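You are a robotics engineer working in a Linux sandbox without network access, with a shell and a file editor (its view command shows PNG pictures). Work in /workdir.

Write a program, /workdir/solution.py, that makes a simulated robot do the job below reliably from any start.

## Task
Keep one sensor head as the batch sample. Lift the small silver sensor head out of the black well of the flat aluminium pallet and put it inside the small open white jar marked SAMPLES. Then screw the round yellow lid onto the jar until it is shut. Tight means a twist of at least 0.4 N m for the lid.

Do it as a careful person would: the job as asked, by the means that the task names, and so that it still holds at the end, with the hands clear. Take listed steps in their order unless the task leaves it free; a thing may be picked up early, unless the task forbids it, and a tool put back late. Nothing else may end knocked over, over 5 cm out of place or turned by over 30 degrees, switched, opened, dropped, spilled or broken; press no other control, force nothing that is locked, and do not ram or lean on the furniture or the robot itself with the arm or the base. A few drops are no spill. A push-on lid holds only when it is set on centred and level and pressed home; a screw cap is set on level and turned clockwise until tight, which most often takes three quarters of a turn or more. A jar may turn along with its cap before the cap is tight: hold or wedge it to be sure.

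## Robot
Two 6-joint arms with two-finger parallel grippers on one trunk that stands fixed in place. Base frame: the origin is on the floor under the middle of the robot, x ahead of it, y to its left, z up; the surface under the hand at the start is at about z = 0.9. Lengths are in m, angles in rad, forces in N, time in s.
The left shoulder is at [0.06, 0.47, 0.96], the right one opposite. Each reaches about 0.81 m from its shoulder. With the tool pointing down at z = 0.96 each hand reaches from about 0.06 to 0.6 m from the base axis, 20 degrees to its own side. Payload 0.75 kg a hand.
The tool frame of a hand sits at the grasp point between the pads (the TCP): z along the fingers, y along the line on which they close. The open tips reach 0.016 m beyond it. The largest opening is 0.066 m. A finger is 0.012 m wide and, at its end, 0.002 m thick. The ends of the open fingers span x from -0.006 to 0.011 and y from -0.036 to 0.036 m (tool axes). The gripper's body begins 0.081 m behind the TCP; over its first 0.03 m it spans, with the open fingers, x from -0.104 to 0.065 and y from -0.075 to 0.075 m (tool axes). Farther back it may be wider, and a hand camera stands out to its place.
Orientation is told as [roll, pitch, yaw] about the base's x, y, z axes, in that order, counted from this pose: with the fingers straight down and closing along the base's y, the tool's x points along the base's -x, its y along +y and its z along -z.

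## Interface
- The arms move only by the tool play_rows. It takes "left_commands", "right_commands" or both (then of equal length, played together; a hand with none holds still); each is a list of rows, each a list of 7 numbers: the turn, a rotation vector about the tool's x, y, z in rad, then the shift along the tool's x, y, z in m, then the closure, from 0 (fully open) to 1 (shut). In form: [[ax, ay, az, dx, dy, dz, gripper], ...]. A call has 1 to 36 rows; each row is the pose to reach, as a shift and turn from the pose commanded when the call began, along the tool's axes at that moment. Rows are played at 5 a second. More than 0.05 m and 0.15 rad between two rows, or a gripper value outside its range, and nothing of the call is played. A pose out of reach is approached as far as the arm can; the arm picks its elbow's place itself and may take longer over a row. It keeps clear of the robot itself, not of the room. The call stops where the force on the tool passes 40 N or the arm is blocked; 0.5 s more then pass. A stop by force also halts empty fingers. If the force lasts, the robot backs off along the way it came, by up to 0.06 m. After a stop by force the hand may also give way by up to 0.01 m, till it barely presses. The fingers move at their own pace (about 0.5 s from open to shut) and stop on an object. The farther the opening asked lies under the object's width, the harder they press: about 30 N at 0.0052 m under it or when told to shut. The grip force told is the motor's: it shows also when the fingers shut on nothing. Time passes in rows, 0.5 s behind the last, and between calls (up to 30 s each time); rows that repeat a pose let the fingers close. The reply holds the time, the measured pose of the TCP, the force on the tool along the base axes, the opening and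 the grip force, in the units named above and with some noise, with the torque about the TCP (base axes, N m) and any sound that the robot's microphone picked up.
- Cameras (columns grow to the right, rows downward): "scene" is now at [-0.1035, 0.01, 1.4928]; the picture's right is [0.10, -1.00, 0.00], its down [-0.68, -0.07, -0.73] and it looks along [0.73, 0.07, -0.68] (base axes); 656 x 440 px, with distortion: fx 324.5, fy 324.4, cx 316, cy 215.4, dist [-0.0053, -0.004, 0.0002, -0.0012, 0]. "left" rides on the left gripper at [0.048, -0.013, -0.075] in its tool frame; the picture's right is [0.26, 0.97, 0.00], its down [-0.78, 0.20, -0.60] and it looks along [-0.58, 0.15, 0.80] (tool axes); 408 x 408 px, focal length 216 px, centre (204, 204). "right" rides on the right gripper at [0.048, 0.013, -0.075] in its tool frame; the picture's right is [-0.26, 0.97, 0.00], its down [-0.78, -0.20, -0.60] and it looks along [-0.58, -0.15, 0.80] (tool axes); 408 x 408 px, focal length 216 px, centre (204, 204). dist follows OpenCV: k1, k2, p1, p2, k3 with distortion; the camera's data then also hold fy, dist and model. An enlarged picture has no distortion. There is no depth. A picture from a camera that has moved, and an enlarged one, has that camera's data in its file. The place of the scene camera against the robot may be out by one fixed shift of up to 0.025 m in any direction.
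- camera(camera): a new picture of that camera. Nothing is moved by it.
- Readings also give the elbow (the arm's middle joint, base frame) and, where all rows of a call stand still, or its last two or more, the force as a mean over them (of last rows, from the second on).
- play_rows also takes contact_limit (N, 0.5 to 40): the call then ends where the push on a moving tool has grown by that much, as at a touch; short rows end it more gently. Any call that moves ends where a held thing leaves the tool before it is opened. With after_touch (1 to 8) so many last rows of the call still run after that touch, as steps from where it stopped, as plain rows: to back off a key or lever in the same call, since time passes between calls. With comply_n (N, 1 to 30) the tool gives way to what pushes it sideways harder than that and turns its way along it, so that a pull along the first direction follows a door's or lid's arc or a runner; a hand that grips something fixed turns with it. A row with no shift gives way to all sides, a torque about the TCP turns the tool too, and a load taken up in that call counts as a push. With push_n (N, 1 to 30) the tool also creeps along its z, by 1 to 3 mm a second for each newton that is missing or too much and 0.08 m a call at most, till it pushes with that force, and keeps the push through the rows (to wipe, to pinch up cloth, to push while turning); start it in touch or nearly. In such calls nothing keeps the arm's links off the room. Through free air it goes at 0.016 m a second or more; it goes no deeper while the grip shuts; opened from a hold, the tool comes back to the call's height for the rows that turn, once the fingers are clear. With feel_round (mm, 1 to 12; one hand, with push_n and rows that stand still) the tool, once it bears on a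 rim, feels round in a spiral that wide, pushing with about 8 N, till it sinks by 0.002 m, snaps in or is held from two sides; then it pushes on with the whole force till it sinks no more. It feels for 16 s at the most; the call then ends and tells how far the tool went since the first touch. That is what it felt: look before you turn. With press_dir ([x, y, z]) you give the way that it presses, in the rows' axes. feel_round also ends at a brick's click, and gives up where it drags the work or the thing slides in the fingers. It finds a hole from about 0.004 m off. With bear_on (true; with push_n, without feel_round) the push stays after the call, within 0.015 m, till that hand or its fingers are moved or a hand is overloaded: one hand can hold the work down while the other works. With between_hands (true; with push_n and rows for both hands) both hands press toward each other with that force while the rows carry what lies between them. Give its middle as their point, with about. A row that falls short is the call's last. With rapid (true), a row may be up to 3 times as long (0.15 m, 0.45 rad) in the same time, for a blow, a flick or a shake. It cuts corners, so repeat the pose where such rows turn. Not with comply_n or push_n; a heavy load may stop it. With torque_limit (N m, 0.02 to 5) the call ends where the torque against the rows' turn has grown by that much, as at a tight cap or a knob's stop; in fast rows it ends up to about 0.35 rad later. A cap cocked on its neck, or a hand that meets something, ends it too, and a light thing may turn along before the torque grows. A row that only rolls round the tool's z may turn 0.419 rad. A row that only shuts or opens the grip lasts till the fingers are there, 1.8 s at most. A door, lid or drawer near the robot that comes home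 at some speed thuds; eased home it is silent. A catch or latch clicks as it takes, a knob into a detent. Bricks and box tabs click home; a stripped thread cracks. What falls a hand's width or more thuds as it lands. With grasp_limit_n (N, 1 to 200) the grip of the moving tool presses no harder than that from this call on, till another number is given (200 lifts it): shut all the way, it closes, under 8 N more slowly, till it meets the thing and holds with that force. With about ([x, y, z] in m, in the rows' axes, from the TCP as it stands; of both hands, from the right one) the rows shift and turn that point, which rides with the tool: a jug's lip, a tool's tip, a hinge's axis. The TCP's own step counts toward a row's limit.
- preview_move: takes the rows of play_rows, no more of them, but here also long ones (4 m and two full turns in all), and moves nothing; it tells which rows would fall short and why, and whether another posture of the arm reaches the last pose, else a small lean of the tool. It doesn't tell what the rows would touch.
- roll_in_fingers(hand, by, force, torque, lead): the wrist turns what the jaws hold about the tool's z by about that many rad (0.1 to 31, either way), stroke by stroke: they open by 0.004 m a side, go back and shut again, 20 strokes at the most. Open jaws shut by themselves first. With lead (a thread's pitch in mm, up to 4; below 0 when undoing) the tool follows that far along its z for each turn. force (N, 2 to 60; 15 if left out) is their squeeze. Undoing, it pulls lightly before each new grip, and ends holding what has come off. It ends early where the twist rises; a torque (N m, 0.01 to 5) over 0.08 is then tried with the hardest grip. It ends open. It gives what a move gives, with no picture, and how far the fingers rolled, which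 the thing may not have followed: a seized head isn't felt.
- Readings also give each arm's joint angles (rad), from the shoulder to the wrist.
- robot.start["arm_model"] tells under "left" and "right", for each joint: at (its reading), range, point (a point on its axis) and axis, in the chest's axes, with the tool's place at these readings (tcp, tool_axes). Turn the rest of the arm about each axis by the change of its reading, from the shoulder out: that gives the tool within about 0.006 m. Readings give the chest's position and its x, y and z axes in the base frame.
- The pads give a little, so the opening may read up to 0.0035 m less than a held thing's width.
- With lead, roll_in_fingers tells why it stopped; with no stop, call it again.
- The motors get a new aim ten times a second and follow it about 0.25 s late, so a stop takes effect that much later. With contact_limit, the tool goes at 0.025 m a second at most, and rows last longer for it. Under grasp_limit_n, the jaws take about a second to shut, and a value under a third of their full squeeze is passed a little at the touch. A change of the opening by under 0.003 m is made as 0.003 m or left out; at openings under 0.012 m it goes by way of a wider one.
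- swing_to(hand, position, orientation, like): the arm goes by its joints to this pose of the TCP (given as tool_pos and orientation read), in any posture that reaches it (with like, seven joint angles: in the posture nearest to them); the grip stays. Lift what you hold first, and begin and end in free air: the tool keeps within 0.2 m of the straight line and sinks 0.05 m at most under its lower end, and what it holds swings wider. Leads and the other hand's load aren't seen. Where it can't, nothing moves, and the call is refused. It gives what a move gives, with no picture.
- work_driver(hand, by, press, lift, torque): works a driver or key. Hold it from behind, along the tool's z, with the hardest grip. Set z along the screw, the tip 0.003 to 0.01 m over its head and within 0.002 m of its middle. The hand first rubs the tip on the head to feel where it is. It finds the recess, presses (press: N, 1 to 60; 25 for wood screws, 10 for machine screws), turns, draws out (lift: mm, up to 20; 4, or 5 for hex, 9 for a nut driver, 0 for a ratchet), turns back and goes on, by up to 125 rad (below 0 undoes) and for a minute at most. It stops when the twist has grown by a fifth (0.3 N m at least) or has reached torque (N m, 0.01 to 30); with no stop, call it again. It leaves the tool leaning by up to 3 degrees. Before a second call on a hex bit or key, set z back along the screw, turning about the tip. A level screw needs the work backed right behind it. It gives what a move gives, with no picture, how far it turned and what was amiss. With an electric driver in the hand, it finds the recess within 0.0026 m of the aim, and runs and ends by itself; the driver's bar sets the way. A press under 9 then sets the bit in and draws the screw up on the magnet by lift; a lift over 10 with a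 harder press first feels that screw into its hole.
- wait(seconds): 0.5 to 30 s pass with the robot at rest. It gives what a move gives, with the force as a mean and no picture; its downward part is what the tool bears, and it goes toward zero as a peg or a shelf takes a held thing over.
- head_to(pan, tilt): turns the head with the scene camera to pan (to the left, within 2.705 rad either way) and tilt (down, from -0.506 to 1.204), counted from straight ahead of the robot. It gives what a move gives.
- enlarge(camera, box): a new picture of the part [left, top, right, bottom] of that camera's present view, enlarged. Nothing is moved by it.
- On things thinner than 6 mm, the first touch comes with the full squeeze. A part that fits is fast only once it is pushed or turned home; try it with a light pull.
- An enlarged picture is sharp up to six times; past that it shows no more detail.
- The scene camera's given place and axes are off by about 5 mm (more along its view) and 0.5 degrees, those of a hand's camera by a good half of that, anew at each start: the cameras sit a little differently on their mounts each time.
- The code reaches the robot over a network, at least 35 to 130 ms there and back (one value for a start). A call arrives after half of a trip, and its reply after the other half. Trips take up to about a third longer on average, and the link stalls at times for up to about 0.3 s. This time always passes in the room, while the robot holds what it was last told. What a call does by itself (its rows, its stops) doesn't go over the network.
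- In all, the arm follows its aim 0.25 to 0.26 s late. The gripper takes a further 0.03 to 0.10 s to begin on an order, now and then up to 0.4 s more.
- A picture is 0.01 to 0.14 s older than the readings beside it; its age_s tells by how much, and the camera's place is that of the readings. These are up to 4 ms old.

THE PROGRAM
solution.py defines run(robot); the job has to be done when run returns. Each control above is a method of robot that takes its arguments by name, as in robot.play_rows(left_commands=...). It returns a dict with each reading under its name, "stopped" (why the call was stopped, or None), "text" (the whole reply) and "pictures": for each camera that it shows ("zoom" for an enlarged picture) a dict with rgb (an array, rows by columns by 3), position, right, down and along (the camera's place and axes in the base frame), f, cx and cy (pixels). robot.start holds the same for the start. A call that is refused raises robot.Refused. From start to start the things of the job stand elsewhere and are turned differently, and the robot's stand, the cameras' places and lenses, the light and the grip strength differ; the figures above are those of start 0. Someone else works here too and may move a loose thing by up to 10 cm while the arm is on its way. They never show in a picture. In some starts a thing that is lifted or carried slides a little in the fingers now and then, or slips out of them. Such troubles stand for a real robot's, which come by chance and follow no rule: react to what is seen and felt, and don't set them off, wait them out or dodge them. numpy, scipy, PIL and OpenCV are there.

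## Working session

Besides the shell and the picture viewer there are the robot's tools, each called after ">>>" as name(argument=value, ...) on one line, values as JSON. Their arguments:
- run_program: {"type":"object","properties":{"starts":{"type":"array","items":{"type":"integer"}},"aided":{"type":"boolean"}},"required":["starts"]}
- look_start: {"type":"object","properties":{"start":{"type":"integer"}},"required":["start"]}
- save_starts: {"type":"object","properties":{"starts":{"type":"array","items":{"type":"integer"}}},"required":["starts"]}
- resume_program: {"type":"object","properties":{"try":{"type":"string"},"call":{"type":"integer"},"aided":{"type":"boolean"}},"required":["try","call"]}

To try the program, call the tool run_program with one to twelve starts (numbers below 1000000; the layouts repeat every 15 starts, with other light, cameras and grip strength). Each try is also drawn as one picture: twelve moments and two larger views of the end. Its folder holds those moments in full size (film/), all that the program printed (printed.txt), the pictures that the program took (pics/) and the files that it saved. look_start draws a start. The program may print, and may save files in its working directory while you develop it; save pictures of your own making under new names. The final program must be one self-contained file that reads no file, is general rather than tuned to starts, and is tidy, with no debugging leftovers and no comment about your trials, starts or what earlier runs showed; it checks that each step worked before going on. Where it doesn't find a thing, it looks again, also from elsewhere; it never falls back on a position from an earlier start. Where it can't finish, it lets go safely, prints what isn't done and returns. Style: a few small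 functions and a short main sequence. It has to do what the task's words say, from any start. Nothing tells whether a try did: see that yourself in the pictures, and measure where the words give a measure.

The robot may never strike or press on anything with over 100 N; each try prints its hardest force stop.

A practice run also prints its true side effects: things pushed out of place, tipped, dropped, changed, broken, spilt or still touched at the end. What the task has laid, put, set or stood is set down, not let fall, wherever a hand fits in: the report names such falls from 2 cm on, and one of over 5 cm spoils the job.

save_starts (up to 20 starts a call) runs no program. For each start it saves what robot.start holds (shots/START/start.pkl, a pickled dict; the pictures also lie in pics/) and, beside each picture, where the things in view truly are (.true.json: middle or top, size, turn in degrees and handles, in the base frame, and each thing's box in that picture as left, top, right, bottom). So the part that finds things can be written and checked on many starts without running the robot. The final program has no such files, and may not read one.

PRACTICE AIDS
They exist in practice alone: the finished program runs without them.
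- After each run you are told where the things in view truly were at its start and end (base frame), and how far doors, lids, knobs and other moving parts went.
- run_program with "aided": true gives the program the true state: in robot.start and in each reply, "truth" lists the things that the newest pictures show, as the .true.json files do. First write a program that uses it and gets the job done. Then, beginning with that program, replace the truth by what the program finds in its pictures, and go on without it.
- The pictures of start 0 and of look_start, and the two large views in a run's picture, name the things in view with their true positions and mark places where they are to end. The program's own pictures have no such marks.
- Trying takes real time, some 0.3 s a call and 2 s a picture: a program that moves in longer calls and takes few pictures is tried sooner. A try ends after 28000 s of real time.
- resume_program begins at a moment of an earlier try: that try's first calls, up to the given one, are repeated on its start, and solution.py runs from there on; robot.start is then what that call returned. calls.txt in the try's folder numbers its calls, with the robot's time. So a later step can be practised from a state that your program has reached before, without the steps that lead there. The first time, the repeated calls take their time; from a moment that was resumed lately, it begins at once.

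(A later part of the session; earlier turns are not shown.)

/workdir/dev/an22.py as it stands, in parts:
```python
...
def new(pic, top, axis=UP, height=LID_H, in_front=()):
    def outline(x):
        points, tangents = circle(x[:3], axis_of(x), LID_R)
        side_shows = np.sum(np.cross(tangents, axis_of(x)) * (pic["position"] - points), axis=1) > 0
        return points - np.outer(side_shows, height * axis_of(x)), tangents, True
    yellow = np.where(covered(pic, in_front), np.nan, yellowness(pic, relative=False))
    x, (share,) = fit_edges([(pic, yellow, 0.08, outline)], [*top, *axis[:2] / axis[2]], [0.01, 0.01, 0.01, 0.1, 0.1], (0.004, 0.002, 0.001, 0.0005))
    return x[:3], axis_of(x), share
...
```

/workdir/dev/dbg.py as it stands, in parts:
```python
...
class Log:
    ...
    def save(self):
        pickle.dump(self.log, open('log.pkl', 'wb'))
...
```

View /workdir/pics/s.png

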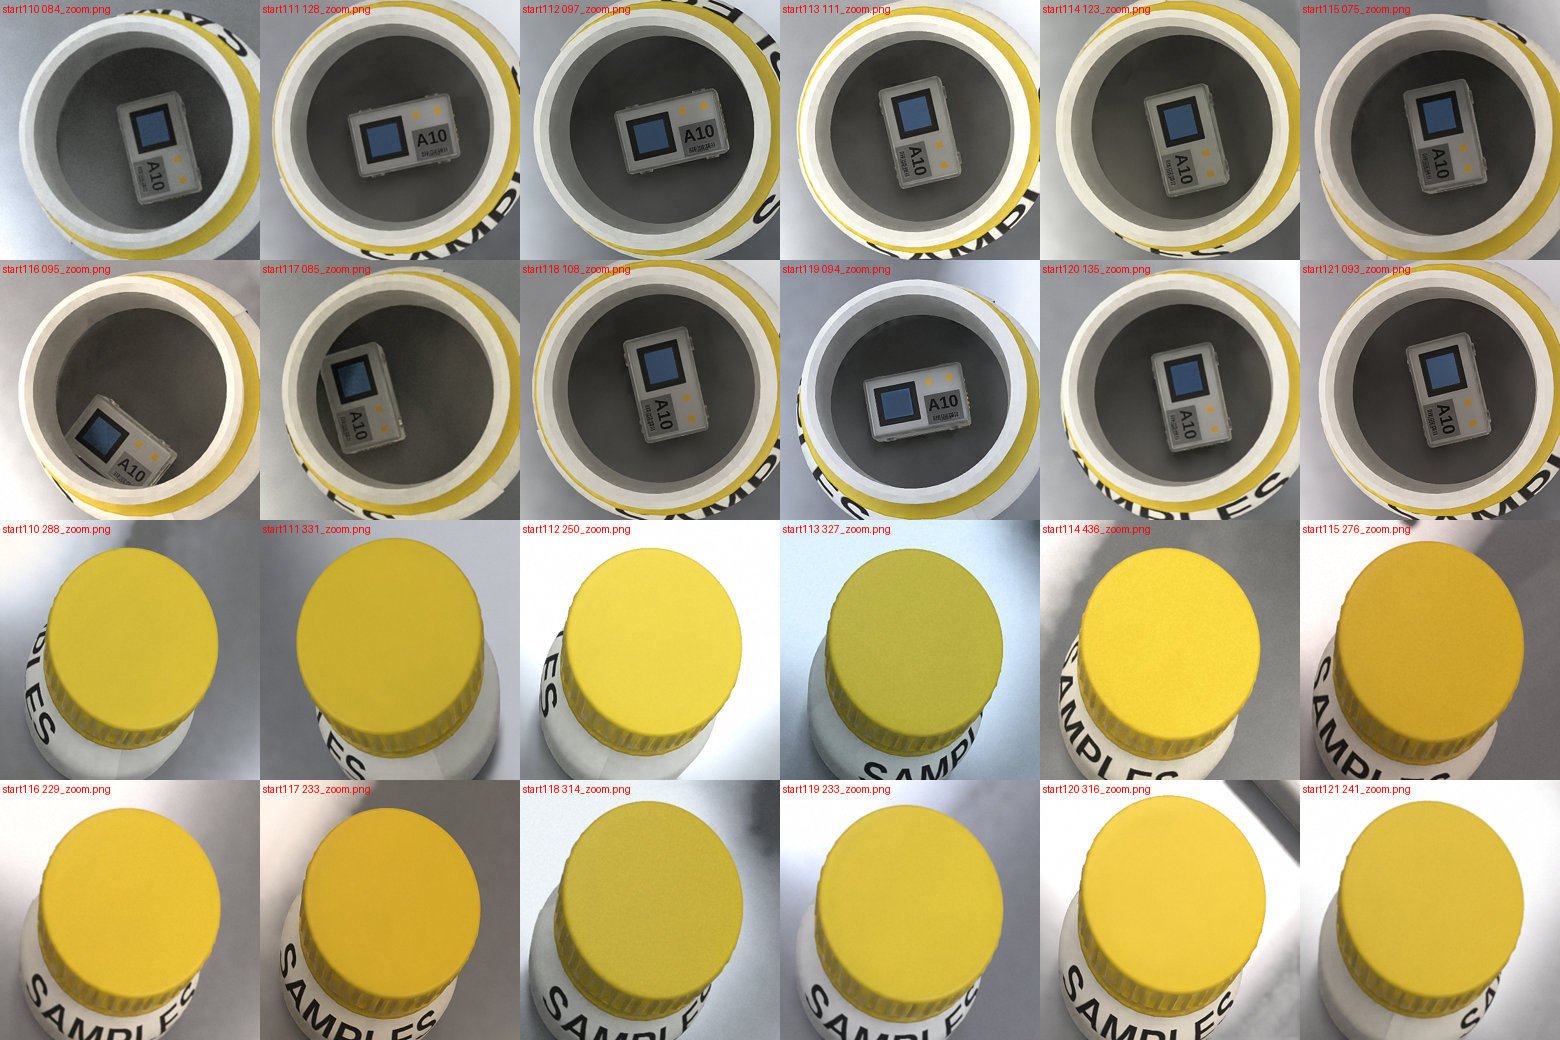

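>>> run_program(starts=[122,123,124,125,126,127,128,129,130,131,136,139])

```text
start 122: the program ran to its end; ended at 247 s after 216 calls; force stops 0; side effects: none; picture: runs/044_start122/film.png
truly, at the start (base frame, m): sensor head middle [0.47, -0.04, 0.921], turned -90.0 degrees; sample jar middle [0.321, 0.133, 0.924], turned -148.0 degrees; lid middle [0.41, 0.2, 0.906], turned -90.0 degrees; red emergency stop button middle [0.548, 0.345, 0.965], slid to 0.0 (shut 0.0, open 0.006); blue reset button middle [0.553, 0.425, 0.95], slid to -0.0 (shut 0.0, open 0.003); main switch middle [0.607, 0.335, 0.954], turned to 90.0 degrees (shut 0.0, open 90.0); conveyor switch middle [0.607, 0.395, 0.954], turned to 0.0 degrees (shut 0.0, open 70.0); black camera button middle [0.553, 0.475, 0.95], slid to -0.0 (shut 0.0, open 0.003); transfer switch middle [0.607, 0.455, 0.954], turned to 0.0 degrees (shut 0.0, open 70.0); white gauge button middle [0.553, 0.525, 0.95], slid to -0.0 (shut 0.0, open 0.003); conveyor pallet middle [0.47, -0.04, 0.912], turned -90.0 degrees; glue dose dial middle [0.607, 0.515, 0.954], turned to 55.0 degrees (shut 0.0, open 110.0); cure time dial middle [0.72, 0.18, 1.019], turned to 0.0 degrees (shut 0.0, open 110.0); green glue button middle [0.553, 0.575, 0.95], slid to -0.0 (shut 0.0, open 0.003)
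truly, at the end (base frame, m): sample jar middle [0.32, 0.143, 0.924], turned -177.0 degrees; lid middle [0.32, 0.143, 0.946], turned 49.0 degrees; red emergency stop button middle [0.548, 0.345, 0.965], slid to 0.0 (shut 0.0, open 0.006); blue reset button middle [0.553, 0.425, 0.95], slid to -0.0 (shut 0.0, open 0.003); black camera button middle [0.553, 0.475, 0.95], slid to -0.0 (shut 0.0, open 0.003); main switch middle [0.607, 0.335, 0.954], turned to 90.0 degrees (shut 0.0, open 90.0); conveyor switch middle [0.607, 0.395, 0.954], turned to 0.0 degrees (shut 0.0, open 70.0); transfer switch middle [0.607, 0.455, 0.954], turned to 0.0 degrees (shut 0.0, open 70.0); green glue button middle [0.553, 0.575, 0.95], slid to -0.0 (shut 0.0, open 0.003)
truly, parts that move: red emergency stop button slides from 0 (shut) to 6 (open) mm: 0 at the start, 0 to 0 on the way, 0 at the end; blue reset button slides from 0 (shut) to 3 (open) mm: -0 at the start, -0 to -0 on the way, -0 at the end; main switch turns from 0 (shut) to 90 (open) degrees: 90 at the start, 90 to 90 on the way, 90 at the end; conveyor switch turns from 0 (shut) to 70 (open) degrees: 0 at the start, 0 to 0 on the way, 0 at the end; black camera button slides from 0 (shut) to 3 (open) mm: -0 at the start, -0 to -0 on the way, -0 at the end; transfer switch turns from 0 (shut) to 70 (open) degrees: 0 at the start, 0 to 0 on the way, 0 at the end; white gauge button slides from 0 (shut) to 3 (open) mm: -0 at the start, -0 to -0 on the way, -0 at the end; glue dose dial turns from 0 (shut) to 110 (open) degrees: 55 at the start, 55 to 55 on the way, 55 at the end
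The lid is tight at a wrist torque of 0.79 N m.
Done: the sensor head is in the shut jar.

start 123: the program ran to its end; ended at 237 s after 201 calls; force stops 0; side effects: none; picture: runs/044_start123/film.png
truly, at the start (base frame, m): sensor head middle [0.47, -0.09, 0.921], turned -90.0 degrees; sample jar middle [0.433, 0.075, 0.924], turned 91.0 degrees; lid middle [0.41, 0.15, 0.906], turned -90.0 degrees; conveyor pallet middle [0.47, -0.09, 0.912], turned -90.0 degrees; red emergency stop button middle [0.548, 0.295, 0.965], slid to 0.0 (shut 0.0, open 0.006); top right drawer middle [0.427, -0.018, 0.748], slid to 0.0 (shut 0.0, open 0.36); main switch middle [0.607, 0.285, 0.954], turned to 90.0 degrees (shut 0.0, open 90.0); blue reset button middle [0.553, 0.375, 0.95], slid to -0.0 (shut 0.0, open 0.003)
truly, at the end (base frame, m): sample jar middle [0.361, 0.077, 0.924], turned 36.0 degrees; red emergency stop button middle [0.548, 0.295, 0.965], slid to 0.0 (shut 0.0, open 0.006); blue reset button middle [0.553, 0.375, 0.95], slid to -0.0 (shut 0.0, open 0.003); black camera button middle [0.553, 0.425, 0.95], slid to -0.0 (shut 0.0, open 0.003); lid middle [0.361, 0.077, 0.946], turned 5.0 degrees; white gauge button middle [0.553, 0.475, 0.95], slid to -0.0 (shut 0.0, open 0.003); conveyor switch middle [0.607, 0.345, 0.954], turned to 0.0 degrees (shut 0.0, open 70.0); transfer switch middle [0.607, 0.405, 0.954], turned to 0.0 degrees (shut 0.0, open 70.0); main switch middle [0.607, 0.285, 0.954], turned to 90.0 degrees (shut 0.0, open 90.0); glue dose dial middle [0.607, 0.465, 0.954], turned to 55.0 degrees (shut 0.0, open 110.0); shuttle switch middle [0.607, 0.525, 0.954], turned to 0.0 degrees (shut 0.0, open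 70.0); conveyor pallet middle [0.47, -0.09, 0.912], turned -90.0 degrees
truly, parts that move: red emergency stop button slides from 0 (shut) to 6 (open) mm: 0 at the start, 0 to 0 on the way, 0 at the end; top right drawer slides from 0 (shut) to 360 (open) mm: 0 at the start, 0 to 0 on the way, 0 at the end; main switch turns from 0 (shut) to 90 (open) degrees: 90 at the start, 90 to 90 on the way, 90 at the end; blue reset button slides from 0 (shut) to 3 (open) mm: -0 at the start, -0 to -0 on the way, -0 at the end; black camera button slides from 0 (shut) to 3 (open) mm: -0 at the start, -0 to -0 on the way, -0 at the end; white gauge button slides from 0 (shut) to 3 (open) mm: -0 at the start, -0 to -0 on the way, -0 at the end; green glue button slides from 0 (shut) to 3 (open) mm: -0 at the start, -0 to -0 on the way, -0 at the end; conveyor switch turns from 0 (shut) to 70 (open) degrees: 0 at the start, 0 to 0 on the way, 0 at the end
The lid is tight at a wrist torque of 0.83 N m.
Done: the sensor head is in the shut jar.

start 124: the program ran to its end; ended at 281 s after 229 calls; force stops 0; side effects: none; picture: runs/044_start124/film.png
truly, at the start (base frame, m): sensor head middle [0.52, -0.14, 0.921], turned -90.0 degrees; sample jar middle [0.389, 0.06, 0.924], turned -153.0 degrees; lid middle [0.46, 0.1, 0.906], turned -90.0 degrees; red emergency stop button middle [0.598, 0.245, 0.965], slid to 0.0 (shut 0.0, open 0.006); blue reset button middle [0.603, 0.325, 0.95], slid to -0.0 (shut 0.0, open 0.003); main switch middle [0.657, 0.235, 0.954], turned to 90.0 degrees (shut 0.0, open 90.0); black camera button middle [0.603, 0.375, 0.95], slid to -0.0 (shut 0.0, open 0.003); conveyor switch middle [0.657, 0.295, 0.954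], turned to 0.0 degrees (shut 0.0, open 70.0); white gauge button middle [0.603, 0.425, 0.95], slid to -0.0 (shut 0.0, open 0.003); transfer switch middle [0.657, 0.355, 0.954], turned to 0.0 degrees (shut 0.0, open 70.0); conveyor pallet middle [0.52, -0.14, 0.912], turned -90.0 degrees
truly, at the end (base frame, m): sample jar middle [0.388, 0.07, 0.924], turned 156.0 degrees; lid middle [0.388, 0.07, 0.946], turned 34.0 degrees; black camera button middle [0.603, 0.375, 0.95], slid to -0.0 (shut 0.0, open 0.003); blue reset button middle [0.603, 0.325, 0.95], slid to -0.0 (shut 0.0, open 0.003); red emergency stop button middle [0.598, 0.245, 0.965], slid to 0.0 (shut 0.0, open 0.006); white gauge button middle [0.603, 0.425, 0.95], slid to -0.0 (shut 0.0, open 0.003); green glue button middle [0.603, 0.475, 0.95], slid to -0.0 (shut 0.0, open 0.003); conveyor pallet middle [0.52, -0.14, 0.912], turned -90.0 degrees; transfer switch middle [0.657, 0.355, 0.954], turned to 0.0 degrees (shut 0.0, open 70.0); glue dose dial middle [0.657, 0.415, 0.954], turned to 55.0 degrees (shut 0.0, open 110.0); conveyor switch middle [0.657, 0.295, 0.954], turned to 0.0 degrees (shut 0.0, open 70.0); shuttle switch middle [0.657, 0.475, 0.954], turned to 0.0 degrees (shut 0.0, open 70.0); main switch middle [0.657, 0.235, 0.954], turned to 90.0 degrees (shut 0.0, open 90.0)
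truly, parts that move: red emergency stop button slides from 0 (shut) to 6 (open) mm: 0 at the start, 0 to 0 on the way, 0 at the end; blue reset button slides from 0 (shut) to 3 (open) mm: -0 at the start, -0 to -0 on the way, -0 at the end; main switch turns from 0 (shut) to 90 (open) degrees: 90 at the start, 90 to 90 on the way, 90 at the end; black camera button slides from 0 (shut) to 3 (open) mm: -0 at the start, -0 to -0 on the way, -0 at the end; conveyor switch turns from 0 (shut) to 70 (open) degrees: 0 at the start, 0 to 0 on the way, 0 at the end; white gauge button slides from 0 (shut) to 3 (open) mm: -0 at the start, -0 to -0 on the way, -0 at the end; transfer switch turns from 0 (shut) to 70 (open) degrees: 0 at the start, 0 to 0 on the way, 0 at the end; green glue button slides from 0 (shut) to 3 (open) mm: -0 at the start, -0 to -0 on the way, -0 at the end
Setback: the sensor head isn't where it was
The lid is tight at a wrist torque of 0.78 N m.
Done: the sensor head is in the shut jar.

start 125: the program ran to its end; ended at 259 s after 218 calls; force stops 0; side effects: none; picture: runs/044_start125/film.png
truly, at the start (base frame, m): sensor head middle [0.47, -0.09, 0.921], turned -90.0 degrees; sample jar middle [0.334, 0.095, 0.924], turned -176.0 degrees; lid middle [0.41, 0.15, 0.906], turned -90.0 degrees; conveyor pallet middle [0.47, -0.09, 0.912], turned -90.0 degrees; red emergency stop button middle [0.548, 0.295, 0.965], slid to 0.0 (shut 0.0, open 0.006); main switch middle [0.607, 0.285, 0.954], turned to 90.0 degrees (shut 0.0, open 90.0); blue reset button middle [0.553, 0.375, 0.95], slid to -0.0 (shut 0.0, open 0.003); conveyor switch middle [0.607, 0.345, 0.954], turned to 0.0 degrees (shut 0.0, open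 70.0); black camera button middle [0.553, 0.425, 0.95], slid to -0.0 (shut 0.0, open 0.003); transfer switch middle [0.607, 0.405, 0.954], turned to 0.0 degrees (shut 0.0, open 70.0); top right drawer middle [0.427, -0.018, 0.748], slid to 0.0 (shut 0.0, open 0.36); cure time dial middle [0.72, 0.13, 1.019], turned to 0.0 degrees (shut 0.0, open 110.0); white gauge button middle [0.553, 0.475, 0.95], slid to -0.0 (shut 0.0, open 0.003); purple start button middle [0.72, 0.04, 1.015], slid to -0.0 (shut 0.0, open 0.003)
truly, at the end (base frame, m): sample jar middle [0.335, 0.103, 0.924], turned 159.0 degrees; lid middle [0.335, 0.103, 0.946], turned 52.0 degrees; red emergency stop button middle [0.548, 0.295, 0.965], slid to 0.0 (shut 0.0, open 0.006); blue reset button middle [0.553, 0.375, 0.95], slid to -0.0 (shut 0.0, open 0.003); black camera button middle [0.553, 0.425, 0.95], slid to -0.0 (shut 0.0, open 0.003); white gauge button middle [0.553, 0.475, 0.95], slid to -0.0 (shut 0.0, open 0.003); conveyor switch middle [0.607, 0.345, 0.954], turned to 0.0 degrees (shut 0.0, open 70.0); transfer switch middle [0.607, 0.405, 0.954], turned to 0.0 degrees (shut 0.0, open 70.0); main switch middle [0.607, 0.285, 0.954], turned to 90.0 degrees (shut 0.0, open 90.0); glue dose dial middle [0.607, 0.465, 0.954], turned to 55.0 degrees (shut 0.0, open 110.0); shuttle switch middle [0.607, 0.525, 0.954], turned to 0.0 degrees (shut 0.0, open 70.0); conveyor pallet middle [0.47, -0.09, 0.912], turned -90.0 degrees
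truly, parts that move: red emergency stop button slides from 0 (shut) to 6 (open) mm: 0 at the start, 0 to 0 on the way, 0 at the end; main switch turns from 0 (shut) to 90 (open) degrees: 90 at the start, 90 to 90 on the way, 90 at the end; blue reset button slides from 0 (shut) to 3 (open) mm: -0 at the start, -0 to -0 on the way, -0 at the end; conveyor switch turns from 0 (shut) to 70 (open) degrees: 0 at the start, 0 to 0 on the way, 0 at the end; black camera button slides from 0 (shut) to 3 (open) mm: -0 at the start, -0 to -0 on the way, -0 at the end; transfer switch turns from 0 (shut) to 70 (open) degrees: 0 at the start, 0 to 0 on the way, 0 at the end; top right drawer slides from 0 (shut) to 360 (open) mm: 0 at the start, 0 to 0 on the way, 0 at the end; cure time dial turns from 0 (shut) to 110 (open) degrees: 0 at the start, 0 to 0 on the way, 0 at the end
Setback: the lid doesn't go onto the neck
The lid is tight at a wrist torque of 0.88 N m.
Done: the sensor head is in the shut jar.

start 126: the program ran to its end; ended at 322 s after 268 calls; force stops 0; side effects: none; picture: runs/044_start126/film.png
truly, at the start (base frame, m): sensor head middle [0.47, -0.19, 0.921], turned -90.0 degrees; sample jar middle [0.322, -0.095, 0.924], turned 30.0 degrees; lid middle [0.41, 0.05, 0.906], turned -90.0 degrees; conveyor pallet middle [0.47, -0.19, 0.912], turned -90.0 degrees; red emergency stop button middle [0.548, 0.195, 0.965], slid to 0.0 (shut 0.0, open 0.006); blue reset button middle [0.553, 0.275, 0.95], slid to -0.0 (shut 0.0, open 0.003); main switch middle [0.607, 0.185, 0.954], turned to 90.0 degrees (shut 0.0, open 90.0); conveyor switch middle [0.607, 0.245, 0.954], turned to 0.0 degrees (shut 0.0, open 70.0); black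 camera button middle [0.553, 0.325, 0.95], slid to -0.0 (shut 0.0, open 0.003); top right drawer middle [0.427, -0.118, 0.748], slid to 0.0 (shut 0.0, open 0.36); transfer switch middle [0.607, 0.305, 0.954], turned to 0.0 degrees (shut 0.0, open 70.0); white gauge button middle [0.553, 0.375, 0.95], slid to -0.0 (shut 0.0, open 0.003)
truly, at the end (base frame, m): sample jar middle [0.314, -0.086, 0.924], turned -58.0 degrees; white gauge button middle [0.553, 0.375, 0.95], slid to -0.0 (shut 0.0, open 0.003); black camera button middle [0.553, 0.325, 0.95], slid to -0.0 (shut 0.0, open 0.003); green glue button middle [0.553, 0.425, 0.95], slid to -0.0 (shut 0.0, open 0.003); blue reset button middle [0.553, 0.275, 0.95], slid to -0.0 (shut 0.0, open 0.003); lid middle [0.314, -0.086, 0.946], turned -7.0 degrees; conveyor pallet middle [0.47, -0.19, 0.912], turned -90.0 degrees; red emergency stop button middle [0.548, 0.195, 0.965], slid to 0.0 (shut 0.0, open 0.006); glue dose dial middle [0.607, 0.365, 0.954], turned to 55.0 degrees (shut 0.0, open 110.0); shuttle switch middle [0.607, 0.425, 0.954], turned to 0.0 degrees (shut 0.0, open 70.0); transfer switch middle [0.607, 0.305, 0.954], turned to 0.0 degrees (shut 0.0, open 70.0); conveyor switch middle [0.607, 0.245, 0.954], turned to 0.0 degrees (shut 0.0, open 70.0); main switch middle [0.607, 0.185, 0.954], turned to 90.0 degrees (shut 0.0, open 90.0); purge cup middle [0.55, 0.61, 0.915], turned -90.0 degrees
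truly, parts that move: red emergency stop button slides from 0 (shut) to 6 (open) mm: 0 at the start, 0 to 0 on the way, 0 at the end; blue reset button slides from 0 (shut) to 3 (open) mm: -0 at the start, -0 to -0 on the way, -0 at the end; main switch turns from 0 (shut) to 90 (open) degrees: 90 at the start, 90 to 90 on the way, 90 at the end; conveyor switch turns from 0 (shut) to 70 (open) degrees: 0 at the start, 0 to 0 on the way, 0 at the end; black camera button slides from 0 (shut) to 3 (open) mm: -0 at the start, -0 to -0 on the way, -0 at the end; top right drawer slides from 0 (shut) to 360 (open) mm: 0 at the start, 0 to 0 on the way, 0 at the end; transfer switch turns from 0 (shut) to 70 (open) degrees: 0 at the start, 0 to 0 on the way, 0 at the end; white gauge button slides from 0 (shut) to 3 (open) mm: -0 at the start, -0 to -0 on the way, -0 at the end
The lid is tight at a wrist torque of 0.77 N m.
Done: the sensor head is in the shut jar.

start 127: the program ran to its end; ended at 251 s after 218 calls; force stops 0; side effects: none; picture: runs/044_start127/film.png
truly, at the start (base frame, m): sensor head middle [0.47, -0.09, 0.921], turned -90.0 degrees; sample jar middle [0.329, 0.076, 0.924], turned 95.0 degrees; lid middle [0.41, 0.15, 0.906], turned -90.0 degrees; conveyor pallet middle [0.47, -0.09, 0.912], turned -90.0 degrees; red emergency stop button middle [0.548, 0.295, 0.965], slid to 0.0 (shut 0.0, open 0.006); blue reset button middle [0.553, 0.375, 0.95], slid to -0.0 (shut 0.0, open 0.003); main switch middle [0.607, 0.285, 0.954], turned to 90.0 degrees (shut 0.0, open 90.0); conveyor switch middle [0.607, 0.345, 0.954], turned to 0.0 degrees (shut 0.0, open 70.0); top right drawer middle [0.427, -0.018, 0.748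], slid to 0.0 (shut 0.0, open 0.36); transfer switch middle [0.607, 0.405, 0.954], turned to 0.0 degrees (shut 0.0, open 70.0); cure time dial middle [0.72, 0.13, 1.019], turned to 0.0 degrees (shut 0.0, open 110.0)
truly, at the end (base frame, m): sample jar middle [0.33, 0.084, 0.924], turned 38.0 degrees; red emergency stop button middle [0.548, 0.295, 0.965], slid to 0.0 (shut 0.0, open 0.006); blue reset button middle [0.553, 0.375, 0.95], slid to -0.0 (shut 0.0, open 0.003); lid middle [0.33, 0.084, 0.946], turned 14.0 degrees; black camera button middle [0.553, 0.425, 0.95], slid to -0.0 (shut 0.0, open 0.003); white gauge button middle [0.553, 0.475, 0.95], slid to -0.0 (shut 0.0, open 0.003); conveyor switch middle [0.607, 0.345, 0.954], turned to 0.0 degrees (shut 0.0, open 70.0); transfer switch middle [0.607, 0.405, 0.954], turned to 0.0 degrees (shut 0.0, open 70.0); main switch middle [0.607, 0.285, 0.954], turned to 90.0 degrees (shut 0.0, open 90.0); glue dose dial middle [0.607, 0.465, 0.954], turned to 55.0 degrees (shut 0.0, open 110.0); shuttle switch middle [0.607, 0.525, 0.954], turned to 0.0 degrees (shut 0.0, open 70.0); conveyor pallet middle [0.47, -0.09, 0.912], turned -90.0 degrees
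truly, parts that move: red emergency stop button slides from 0 (shut) to 6 (open) mm: 0 at the start, 0 to 0 on the way, 0 at the end; blue reset button slides from 0 (shut) to 3 (open) mm: -0 at the start, -0 to -0 on the way, -0 at the end; main switch turns from 0 (shut) to 90 (open) degrees: 90 at the start, 90 to 90 on the way, 90 at the end; conveyor switch turns from 0 (shut) to 70 (open) degrees: 0 at the start, 0 to 0 on the way, 0 at the end; top right drawer slides from 0 (shut) to 360 (open) mm: 0 at the start, 0 to 0 on the way, 0 at the end; transfer switch turns from 0 (shut) to 70 (open) degrees: 0 at the start, 0 to 0 on the way, 0 at the end; cure time dial turns from 0 (shut) to 110 (open) degrees: 0 at the start, 0 to 0 on the way, 0 at the end; green glue button slides from 0 (shut) to 3 (open) mm: -0 at the start, -0 to -0 on the way, -0 at the end
The lid is tight at a wrist torque of 0.83 N m.
Done: the sensor head is in the shut jar.

start 128: the program ran to its end; ended at 378 s after 306 calls; force stops 0; side effects: none; picture: runs/044_start128/film.png
truly, at the start (base frame, m): sensor head middle [0.47, -0.14, 0.921], turned -90.0 degrees; sample jar middle [0.317, 0.001, 0.924], turned 21.0 degrees; lid middle [0.41, 0.1, 0.906], turned -90.0 degrees; conveyor pallet middle [0.47, -0.14, 0.912], turned -90.0 degrees; red emergency stop button middle [0.548, 0.245, 0.965], slid to 0.0 (shut 0.0, open 0.006); blue reset button middle [0.553, 0.325, 0.95], slid to -0.0 (shut 0.0, open 0.003); main switch middle [0.607, 0.235, 0.954], turned to 90.0 degrees (shut 0.0, open 90.0); black camera button middle [0.553, 0.375, 0.95], slid to -0.0 (shut 0.0, open 0.003); conveyor switch middle [0.607, 0.295, 0.954], turned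 to 0.0 degrees (shut 0.0, open 70.0); top right drawer middle [0.427, -0.068, 0.748], slid to 0.0 (shut 0.0, open 0.36); transfer switch middle [0.607, 0.355, 0.954], turned to 0.0 degrees (shut 0.0, open 70.0)
truly, at the end (base frame, m): sample jar middle [0.321, -0.007, 0.924], turned -173.0 degrees; black camera button middle [0.553, 0.375, 0.95], slid to -0.0 (shut 0.0, open 0.003); blue reset button middle [0.553, 0.325, 0.95], slid to -0.0 (shut 0.0, open 0.003); white gauge button middle [0.553, 0.425, 0.95], slid to -0.0 (shut 0.0, open 0.003); red emergency stop button middle [0.548, 0.245, 0.965], slid to 0.0 (shut 0.0, open 0.006); green glue button middle [0.553, 0.475, 0.95], slid to -0.0 (shut 0.0, open 0.003); transfer switch middle [0.607, 0.355, 0.954], turned to 0.0 degrees (shut 0.0, open 70.0); glue dose dial middle [0.607, 0.415, 0.954], turned to 55.0 degrees (shut 0.0, open 110.0); conveyor switch middle [0.607, 0.295, 0.954], turned to 0.0 degrees (shut 0.0, open 70.0); conveyor pallet middle [0.47, -0.14, 0.912], turned -90.0 degrees; shuttle switch middle [0.607, 0.475, 0.954], turned to 0.0 degrees (shut 0.0, open 70.0); main switch middle [0.607, 0.235, 0.954], turned to 90.0 degrees (shut 0.0, open 90.0); lid middle [0.321, -0.007, 0.946], turned -122.0 degrees
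truly, parts that move: red emergency stop button slides from 0 (shut) to 6 (open) mm: 0 at the start, 0 to 0 on the way, 0 at the end; blue reset button slides from 0 (shut) to 3 (open) mm: -0 at the start, -0 to -0 on the way, -0 at the end; main switch turns from 0 (shut) to 90 (open) degrees: 90 at the start, 90 to 90 on the way, 90 at the end; black camera button slides from 0 (shut) to 3 (open) mm: -0 at the start, -0 to -0 on the way, -0 at the end; conveyor switch turns from 0 (shut) to 70 (open) degrees: 0 at the start, 0 to 0 on the way, 0 at the end; top right drawer slides from 0 (shut) to 360 (open) mm: 0 at the start, 0 to 0 on the way, 0 at the end; transfer switch turns from 0 (shut) to 70 (open) degrees: 0 at the start, 0 to 0 on the way, 0 at the end; white gauge button slides from 0 (shut) to 3 (open) mm: -0 at the start, -0 to -0 on the way, -0 at the end
Setback: the lid doesn't go onto the neck
The lid is tight at a wrist torque of 0.75 N m.
Done: the sensor head is in the shut jar.

start 129: the program ran to its end; ended at 473 s after 375 calls; force stops 0; side effects: none; picture: runs/044_start129/film.png
truly, at the start (base frame, m): sensor head middle [0.47, -0.19, 0.921], turned -90.0 degrees; sample jar middle [0.317, -0.012, 0.924], turned -70.0 degrees; lid middle [0.41, 0.05, 0.906], turned -90.0 degrees; conveyor pallet middle [0.47, -0.19, 0.912], turned -90.0 degrees; red emergency stop button middle [0.548, 0.195, 0.965], slid to 0.0 (shut 0.0, open 0.006); blue reset button middle [0.553, 0.275, 0.95], slid to -0.0 (shut 0.0, open 0.003); main switch middle [0.607, 0.185, 0.954], turned to 90.0 degrees (shut 0.0, open 90.0); top right drawer middle [0.427, -0.118, 0.748], slid to 0.0 (shut 0.0, open 0.36); black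 camera button middle [0.553, 0.325, 0.95], slid to -0.0 (shut 0.0, open 0.003); conveyor switch middle [0.607, 0.245, 0.954], turned to 0.0 degrees (shut 0.0, open 70.0); transfer switch middle [0.607, 0.305, 0.954], turned to 0.0 degrees (shut 0.0, open 70.0); white gauge button middle [0.553, 0.375, 0.95], slid to -0.0 (shut 0.0, open 0.003)
truly, at the end (base frame, m): sample jar middle [0.323, -0.023, 0.924], turned 127.0 degrees; white gauge button middle [0.553, 0.375, 0.95], slid to -0.0 (shut 0.0, open 0.003); black camera button middle [0.553, 0.325, 0.95], slid to -0.0 (shut 0.0, open 0.003); green glue button middle [0.553, 0.425, 0.95], slid to -0.0 (shut 0.0, open 0.003); blue reset button middle [0.553, 0.275, 0.95], slid to -0.0 (shut 0.0, open 0.003); conveyor pallet middle [0.47, -0.19, 0.912], turned -90.0 degrees; red emergency stop button middle [0.548, 0.195, 0.965], slid to 0.0 (shut 0.0, open 0.006); glue dose dial middle [0.607, 0.365, 0.954], turned to 55.0 degrees (shut 0.0, open 110.0); transfer switch middle [0.607, 0.305, 0.954], turned to 0.0 degrees (shut 0.0, open 70.0); shuttle switch middle [0.607, 0.425, 0.954], turned to 0.0 degrees (shut 0.0, open 70.0); conveyor switch middle [0.607, 0.245, 0.954], turned to 0.0 degrees (shut 0.0, open 70.0); lid middle [0.323, -0.023, 0.946], turned -69.0 degrees; main switch middle [0.607, 0.185, 0.954], turned to 90.0 degrees (shut 0.0, open 90.0); purge cup middle [0.55, 0.61, 0.915], turned -90.0 degrees
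truly, parts that move: red emergency stop button slides from 0 (shut) to 6 (open) mm: 0 at the start, 0 to 0 on the way, 0 at the end; blue reset button slides from 0 (shut) to 3 (open) mm: -0 at the start, -0 to -0 on the way, -0 at the end; main switch turns from 0 (shut) to 90 (open) degrees: 90 at the start, 90 to 90 on the way, 90 at the end; top right drawer slides from 0 (shut) to 360 (open) mm: 0 at the start, 0 to 0 on the way, 0 at the end; black camera button slides from 0 (shut) to 3 (open) mm: -0 at the start, -0 to -0 on the way, -0 at the end; conveyor switch turns from 0 (shut) to 70 (open) degrees: 0 at the start, 0 to 0 on the way, 0 at the end; transfer switch turns from 0 (shut) to 70 (open) degrees: 0 at the start, 0 to 0 on the way, 0 at the end; white gauge button slides from 0 (shut) to 3 (open) mm: -0 at the start, -0 to -0 on the way, -0 at the end
Setback: the jar or its lid is slipping in the fingers
The lid is tight at a wrist torque of 0.82 N m.
Done: the sensor head is in the shut jar.

start 130: the program ran to its end; ended at 254 s after 218 calls; force stops 0; side effects: none; picture: runs/044_start130/film.png
truly, at the start (base frame, m): sensor head middle [0.52, -0.09, 0.921], turned -90.0 degrees; sample jar middle [0.408, 0.067, 0.924], turned -173.0 degrees; lid middle [0.46, 0.15, 0.906], turned -90.0 degrees; red emergency stop button middle [0.598, 0.295, 0.965], slid to 0.0 (shut 0.0, open 0.006); blue reset button middle [0.603, 0.375, 0.95], slid to -0.0 (shut 0.0, open 0.003); main switch middle [0.657, 0.285, 0.954], turned to 90.0 degrees (shut 0.0, open 90.0); conveyor pallet middle [0.52, -0.09, 0.912], turned -90.0 degrees; conveyor switch middle [0.657, 0.345, 0.954], turned to 0.0 degrees (shut 0.0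, open 70.0)
truly, at the end (base frame, m): sample jar middle [0.404, 0.078, 0.924], turned 153.0 degrees; lid middle [0.404, 0.078, 0.946], turned 28.0 degrees; red emergency stop button middle [0.598, 0.295, 0.965], slid to 0.0 (shut 0.0, open 0.006); blue reset button middle [0.603, 0.375, 0.95], slid to -0.0 (shut 0.0, open 0.003); black camera button middle [0.603, 0.425, 0.95], slid to -0.0 (shut 0.0, open 0.003); white gauge button middle [0.603, 0.475, 0.95], slid to -0.0 (shut 0.0, open 0.003); green glue button middle [0.603, 0.525, 0.95], slid to -0.0 (shut 0.0, open 0.003); conveyor switch middle [0.657, 0.345, 0.954], turned to 0.0 degrees (shut 0.0, open 70.0); transfer switch middle [0.657, 0.405, 0.954], turned to 0.0 degrees (shut 0.0, open 70.0); main switch middle [0.657, 0.285, 0.954], turned to 90.0 degrees (shut 0.0, open 90.0); glue dose dial middle [0.657, 0.465, 0.954], turned to 55.0 degrees (shut 0.0, open 110.0); conveyor pallet middle [0.52, -0.09, 0.912], turned -90.0 degrees
truly, parts that move: red emergency stop button slides from 0 (shut) to 6 (open) mm: 0 at the start, 0 to 0 on the way, 0 at the end; blue reset button slides from 0 (shut) to 3 (open) mm: -0 at the start, -0 to -0 on the way, -0 at the end; main switch turns from 0 (shut) to 90 (open) degrees: 90 at the start, 90 to 90 on the way, 90 at the end; conveyor switch turns from 0 (shut) to 70 (open) degrees: 0 at the start, 0 to 0 on the way, 0 at the end; white gauge button slides from 0 (shut) to 3 (open) mm: -0 at the start, -0 to -0 on the way, -0 at the end; green glue button slides from 0 (shut) to 3 (open) mm: -0 at the start, -0 to -0 on the way, -0 at the end; transfer switch turns from 0 (shut) to 70 (open) degrees: 0 at the start, 0 to 0 on the way, 0 at the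 end; shuttle switch turns from 0 (shut) to 70 (open) degrees: 0 at the start, 0 to 0 on the way, 0 at the end
The lid is tight at a wrist torque of 0.80 N m.
Done: the sensor head is in the shut jar.

start 131: the program ran to its end; ended at 254 s after 204 calls; force stops 0; side effects: none; picture: runs/044_start131/film.png
truly, at the start (base frame, m): sensor head middle [0.47, -0.09, 0.921], turned -90.0 degrees; sample jar middle [0.354, 0.079, 0.924], turned -127.0 degrees; lid middle [0.41, 0.15, 0.906], turned -90.0 degrees; conveyor pallet middle [0.47, -0.09, 0.912], turned -90.0 degrees; red emergency stop button middle [0.548, 0.295, 0.965], slid to 0.0 (shut 0.0, open 0.006); blue reset button middle [0.553, 0.375, 0.95], slid to -0.0 (shut 0.0, open 0.003); main switch middle [0.607, 0.285, 0.954], turned to 90.0 degrees (shut 0.0, open 90.0); conveyor switch middle [0.607, 0.345, 0.954], turned to 0.0 degrees (shut 0.0, open 70.0); top right drawer middle [0.427, -0.018, 0.748], slid to 0.0 (shut 0.0, open 0.36); transfer switch middle [0.607, 0.405, 0.954], turned to 0.0 degrees (shut 0.0, open 70.0); white gauge button middle [0.553, 0.475, 0.95], slid to -0.0 (shut 0.0, open 0.003)
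truly, at the end (base frame, m): sample jar middle [0.354, 0.088, 0.924], turned 138.0 degrees; red emergency stop button middle [0.548, 0.295, 0.965], slid to 0.0 (shut 0.0, open 0.006); blue reset button middle [0.553, 0.375, 0.95], slid to -0.0 (shut 0.0, open 0.003); lid middle [0.354, 0.088, 0.946], turned -35.0 degrees; black camera button middle [0.553, 0.425, 0.95], slid to -0.0 (shut 0.0, open 0.003); white gauge button middle [0.553, 0.475, 0.95], slid to -0.0 (shut 0.0, open 0.003); conveyor switch middle [0.607, 0.345, 0.954], turned to 0.0 degrees (shut 0.0, open 70.0); transfer switch middle [0.607, 0.405, 0.954], turned to 0.0 degrees (shut 0.0, open 70.0); main switch middle [0.607, 0.285, 0.954], turned to 90.0 degrees (shut 0.0, open 90.0); glue dose dial middle [0.607, 0.465, 0.954], turned to 55.0 degrees (shut 0.0, open 110.0); conveyor pallet middle [0.472, -0.09, 0.912], turned -90.0 degrees
truly, parts that move: red emergency stop button slides from 0 (shut) to 6 (open) mm: 0 at the start, 0 to 0 on the way, 0 at the end; blue reset button slides from 0 (shut) to 3 (open) mm: -0 at the start, -0 to -0 on the way, -0 at the end; main switch turns from 0 (shut) to 90 (open) degrees: 90 at the start, 90 to 90 on the way, 90 at the end; conveyor switch turns from 0 (shut) to 70 (open) degrees: 0 at the start, 0 to 0 on the way, 0 at the end; top right drawer slides from 0 (shut) to 360 (open) mm: 0 at the start, 0 to 0 on the way, 0 at the end; transfer switch turns from 0 (shut) to 70 (open) degrees: 0 at the start, 0 to 0 on the way, 0 at the end; white gauge button slides from 0 (shut) to 3 (open) mm: -0 at the start, -0 to -0 on the way, -0 at the end; green glue button slides from 0 (shut) to 3 (open) mm: -0 at the start, -0 to -0 on the way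, -0 at the end
The lid is tight at a wrist torque of 0.84 N m.
Done: the sensor head is in the shut jar.

start 136: the program ran to its end; ended at 296 s after 229 calls; force stops 0; side effects: none; picture: runs/044_start136/film.png
truly, at the start (base frame, m): sensor head middle [0.47, -0.14, 0.921], turned -90.0 degrees; sample jar middle [0.379, 0.007, 0.924], turned 18.0 degrees; lid middle [0.41, 0.1, 0.906], turned -90.0 degrees; conveyor pallet middle [0.47, -0.14, 0.912], turned -90.0 degrees; red emergency stop button middle [0.548, 0.245, 0.965], slid to 0.0 (shut 0.0, open 0.006); main switch middle [0.607, 0.235, 0.954], turned to 90.0 degrees (shut 0.0, open 90.0); blue reset button middle [0.553, 0.325, 0.95], slid to -0.0 (shut 0.0, open 0.003); top right drawer middle [0.427, -0.068, 0.748], slid to 0.0 (shut 0.0, open 0.36); conveyor switch middle [0.607, 0.295, 0.954], turned to 0.0 degrees (shut 0.0, open 70.0); black camera button middle [0.553, 0.375, 0.95], slid to -0.0 (shut 0.0, open 0.003)
truly, at the end (base frame, m): sample jar middle [0.332, 0.096, 0.924], turned -56.0 degrees; lid middle [0.332, 0.096, 0.946], turned 36.0 degrees; black camera button middle [0.553, 0.375, 0.95], slid to -0.0 (shut 0.0, open 0.003); blue reset button middle [0.553, 0.325, 0.95], slid to -0.0 (shut 0.0, open 0.003); white gauge button middle [0.553, 0.425, 0.95], slid to -0.0 (shut 0.0, open 0.003); red emergency stop button middle [0.548, 0.245, 0.965], slid to 0.0 (shut 0.0, open 0.006); green glue button middle [0.553, 0.475, 0.95], slid to -0.0 (shut 0.0, open 0.003); transfer switch middle [0.607, 0.355, 0.954], turned to 0.0 degrees (shut 0.0, open 70.0); glue dose dial middle [0.607, 0.415, 0.954], turned to 55.0 degrees (shut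 0.0, open 110.0); conveyor switch middle [0.607, 0.295, 0.954], turned to 0.0 degrees (shut 0.0, open 70.0); conveyor pallet middle [0.47, -0.14, 0.912], turned -90.0 degrees; shuttle switch middle [0.607, 0.475, 0.954], turned to 0.0 degrees (shut 0.0, open 70.0); main switch middle [0.607, 0.235, 0.954], turned to 90.0 degrees (shut 0.0, open 90.0)
truly, parts that move: red emergency stop button slides from 0 (shut) to 6 (open) mm: 0 at the start, 0 to 0 on the way, 0 at the end; main switch turns from 0 (shut) to 90 (open) degrees: 90 at the start, 90 to 90 on the way, 90 at the end; blue reset button slides from 0 (shut) to 3 (open) mm: -0 at the start, -0 to -0 on the way, -0 at the end; top right drawer slides from 0 (shut) to 360 (open) mm: 0 at the start, 0 to 0 on the way, 0 at the end; conveyor switch turns from 0 (shut) to 70 (open) degrees: 0 at the start, 0 to 0 on the way, 0 at the end; black camera button slides from 0 (shut) to 3 (open) mm: -0 at the start, -0 to -0 on the way, -0 at the end; white gauge button slides from 0 (shut) to 3 (open) mm: -0 at the start, -0 to -0 on the way, -0 at the end; green glue button slides from 0 (shut) to 3 (open) mm: -0 at the start, -0 to -0 on the way, -0 at the end
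Setback: the jar isn't where it was
The lid is tight at a wrist torque of 0.76 N m.
Done: the sensor head is in the shut jar.

start 139: the program ran to its end; ended at 389 s after 306 calls; force stops 0; side effects: none; picture: runs/044_start139/film.png
truly, at the start (base frame, m): sensor head middle [0.52, -0.14, 0.921], turned -90.0 degrees; sample jar middle [0.389, 0.06, 0.924], turned -153.0 degrees; lid middle [0.46, 0.1, 0.906], turned -90.0 degrees; conveyor pallet middle [0.52, -0.14, 0.912], turned -90.0 degrees; red emergency stop button middle [0.598, 0.245, 0.965], slid to 0.0 (shut 0.0, open 0.006); blue reset button middle [0.603, 0.325, 0.95], slid to -0.0 (shut 0.0, open 0.003); main switch middle [0.657, 0.235, 0.954], turned to 90.0 degrees (shut 0.0, open 90.0); black camera button middle [0.603, 0.375, 0.95], slid to -0.0 (shut 0.0, open 0.003); conveyor switch middle [0.657, 0.295, 0.954], turned to 0.0 degrees (shut 0.0, open 70.0); white gauge button middle [0.603, 0.425, 0.95], slid to -0.0 (shut 0.0, open 0.003); top right drawer middle [0.477, -0.068, 0.748], slid to 0.0 (shut 0.0, open 0.36); transfer switch middle [0.657, 0.355, 0.954], turned to 0.0 degrees (shut 0.0, open 70.0)
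truly, at the end (base frame, m): sample jar middle [0.392, 0.065, 0.924], turned 42.0 degrees; lid middle [0.392, 0.065, 0.946], turned -78.0 degrees; black camera button middle [0.603, 0.375, 0.95], slid to -0.0 (shut 0.0, open 0.003); blue reset button middle [0.603, 0.325, 0.95], slid to -0.0 (shut 0.0, open 0.003); red emergency stop button middle [0.598, 0.245, 0.965], slid to 0.0 (shut 0.0, open 0.006); white gauge button middle [0.603, 0.425, 0.95], slid to -0.0 (shut 0.0, open 0.003); green glue button middle [0.603, 0.475, 0.95], slid to -0.0 (shut 0.0, open 0.003); conveyor pallet middle [0.52, -0.14, 0.912], turned -90.0 degrees; transfer switch middle [0.657, 0.355, 0.954], turned to 0.0 degrees (shut 0.0, open 70.0); glue dose dial middle [0.657, 0.415, 0.954], turned to 55.0 degrees (shut 0.0, open 110.0); conveyor switch middle [0.657, 0.295, 0.954], turned to 0.0 degrees (shut 0.0, open 70.0); shuttle switch middle [0.657, 0.475, 0.954], turned to 0.0 degrees (shut 0.0, open 70.0); main switch middle [0.657, 0.235, 0.954], turned to 90.0 degrees (shut 0.0, open 90.0)
truly, parts that move: red emergency stop button slides from 0 (shut) to 6 (open) mm: 0 at the start, 0 to 0 on the way, 0 at the end; blue reset button slides from 0 (shut) to 3 (open) mm: -0 at the start, -0 to -0 on the way, -0 at the end; main switch turns from 0 (shut) to 90 (open) degrees: 90 at the start, 90 to 90 on the way, 90 at the end; black camera button slides from 0 (shut) to 3 (open) mm: -0 at the start, -0 to -0 on the way, -0 at the end; conveyor switch turns from 0 (shut) to 70 (open) degrees: 0 at the start, 0 to 0 on the way, 0 at the end; white gauge button slides from 0 (shut) to 3 (open) mm: -0 at the start, -0 to -0 on the way, -0 at the end; top right drawer slides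 from 0 (shut) to 360 (open) mm: 0 at the start, 0 to 0 on the way, 0 at the end; transfer switch turns from 0 (shut) to 70 (open) degrees: 0 at the start, 0 to 0 on the way, 0 at the end
Setback: the jar or its lid is slipping in the fingers
The lid is tight at a wrist torque of 0.78 N m.
Done: the sensor head is in the shut jar.
```

```bash
cd /workdir; python - <<'E'
import glob,os
from PIL import Image, ImageDraw
w=220; runs=sorted(glob.glob('runs/044_*'))
S=Image.new('RGB',(6*w,4*w))
for k,run in enumerate(runs):
    fs=sorted(glob.glob(run+'/pics/*.png'),key=lambda f:int(os.path.basename(f).split('_')[0]))
    names=[os.path.basename(f) for f in fs]; cand=None
    for i,n in enumerate(names):
        if 'left' in n and not n.startswith('000') and i>0 and 'zoom' in names[i-1]:
            prev=[m for m in names[:i] if 'zoom' not in m][-1]
            if 'right' in prev and cand is None or ('right' in prev and len([m for m in names[i:] if 'left' in m])>=3): cand=i-1
    for j,f in ((k,fs[cand]),(k+12,fs[-1])):
        im=Image.open(f).convert('RGB').resize((w,w)); ImageDraw.Draw(im).text((3,3),run[-8:]+' '+os.path.basename(f),fill=(255,0,0)); S.paste(im,(j%6*w,j//6*w))
S.save('pics/s2.png')
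S=Image.new('RGB',(1280,1200))
for k,r in enumerate(['044_start123','043_start110']):
    S.paste(Image.open('runs/%s/film.png'%r).convert('RGB').crop((0,0,1280,600)),(0,600*k))
S.save('pics/s3.png')
E
cmp solution.py final/clean.py && cmp solution.py runs/044_start139/solution.py && cmp solution.py runs/043_start110/solution.py && echo same
grep -nE "open\(|pickle|truth|start ?[0-9]|trial|debug|TODO|import os" solution.py; python -m pyflakes solution.py 2>/dev/null; grep -n "#" solution.py | head -30
```

```text
same
16:# The parts and the bench (m). The jar has a yellow ring below its neck; the head has a dark window in its top.
25:# The hands, in the tool's frame (m).
32:# The arms: the joints that move, the hand's length, the farthest that the wrist goes from the shoulder, and the least
33:# and the most by which a joint's aim may lead it (rad) when its angle falls and when it rises.
39:# Tightening: the jar's tilt (rad) and the wrist's torque (N m), which has to cover its own friction too.
56:# Geometry
95:# Pictures
228:# The things in the pictures. spot_... searches a wide area and fit_... measures from close by; both may give None.
392:# For each thing: how to spot it, how to fit it, how wide a view that needs, and the heights of its top over the table.
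401:# The robot
788:# Finding things and bringing them within reach
852:# The sensor head
929:# The lid
1100:# The job: its steps in order, each with what is amiss while it isn't done.
```

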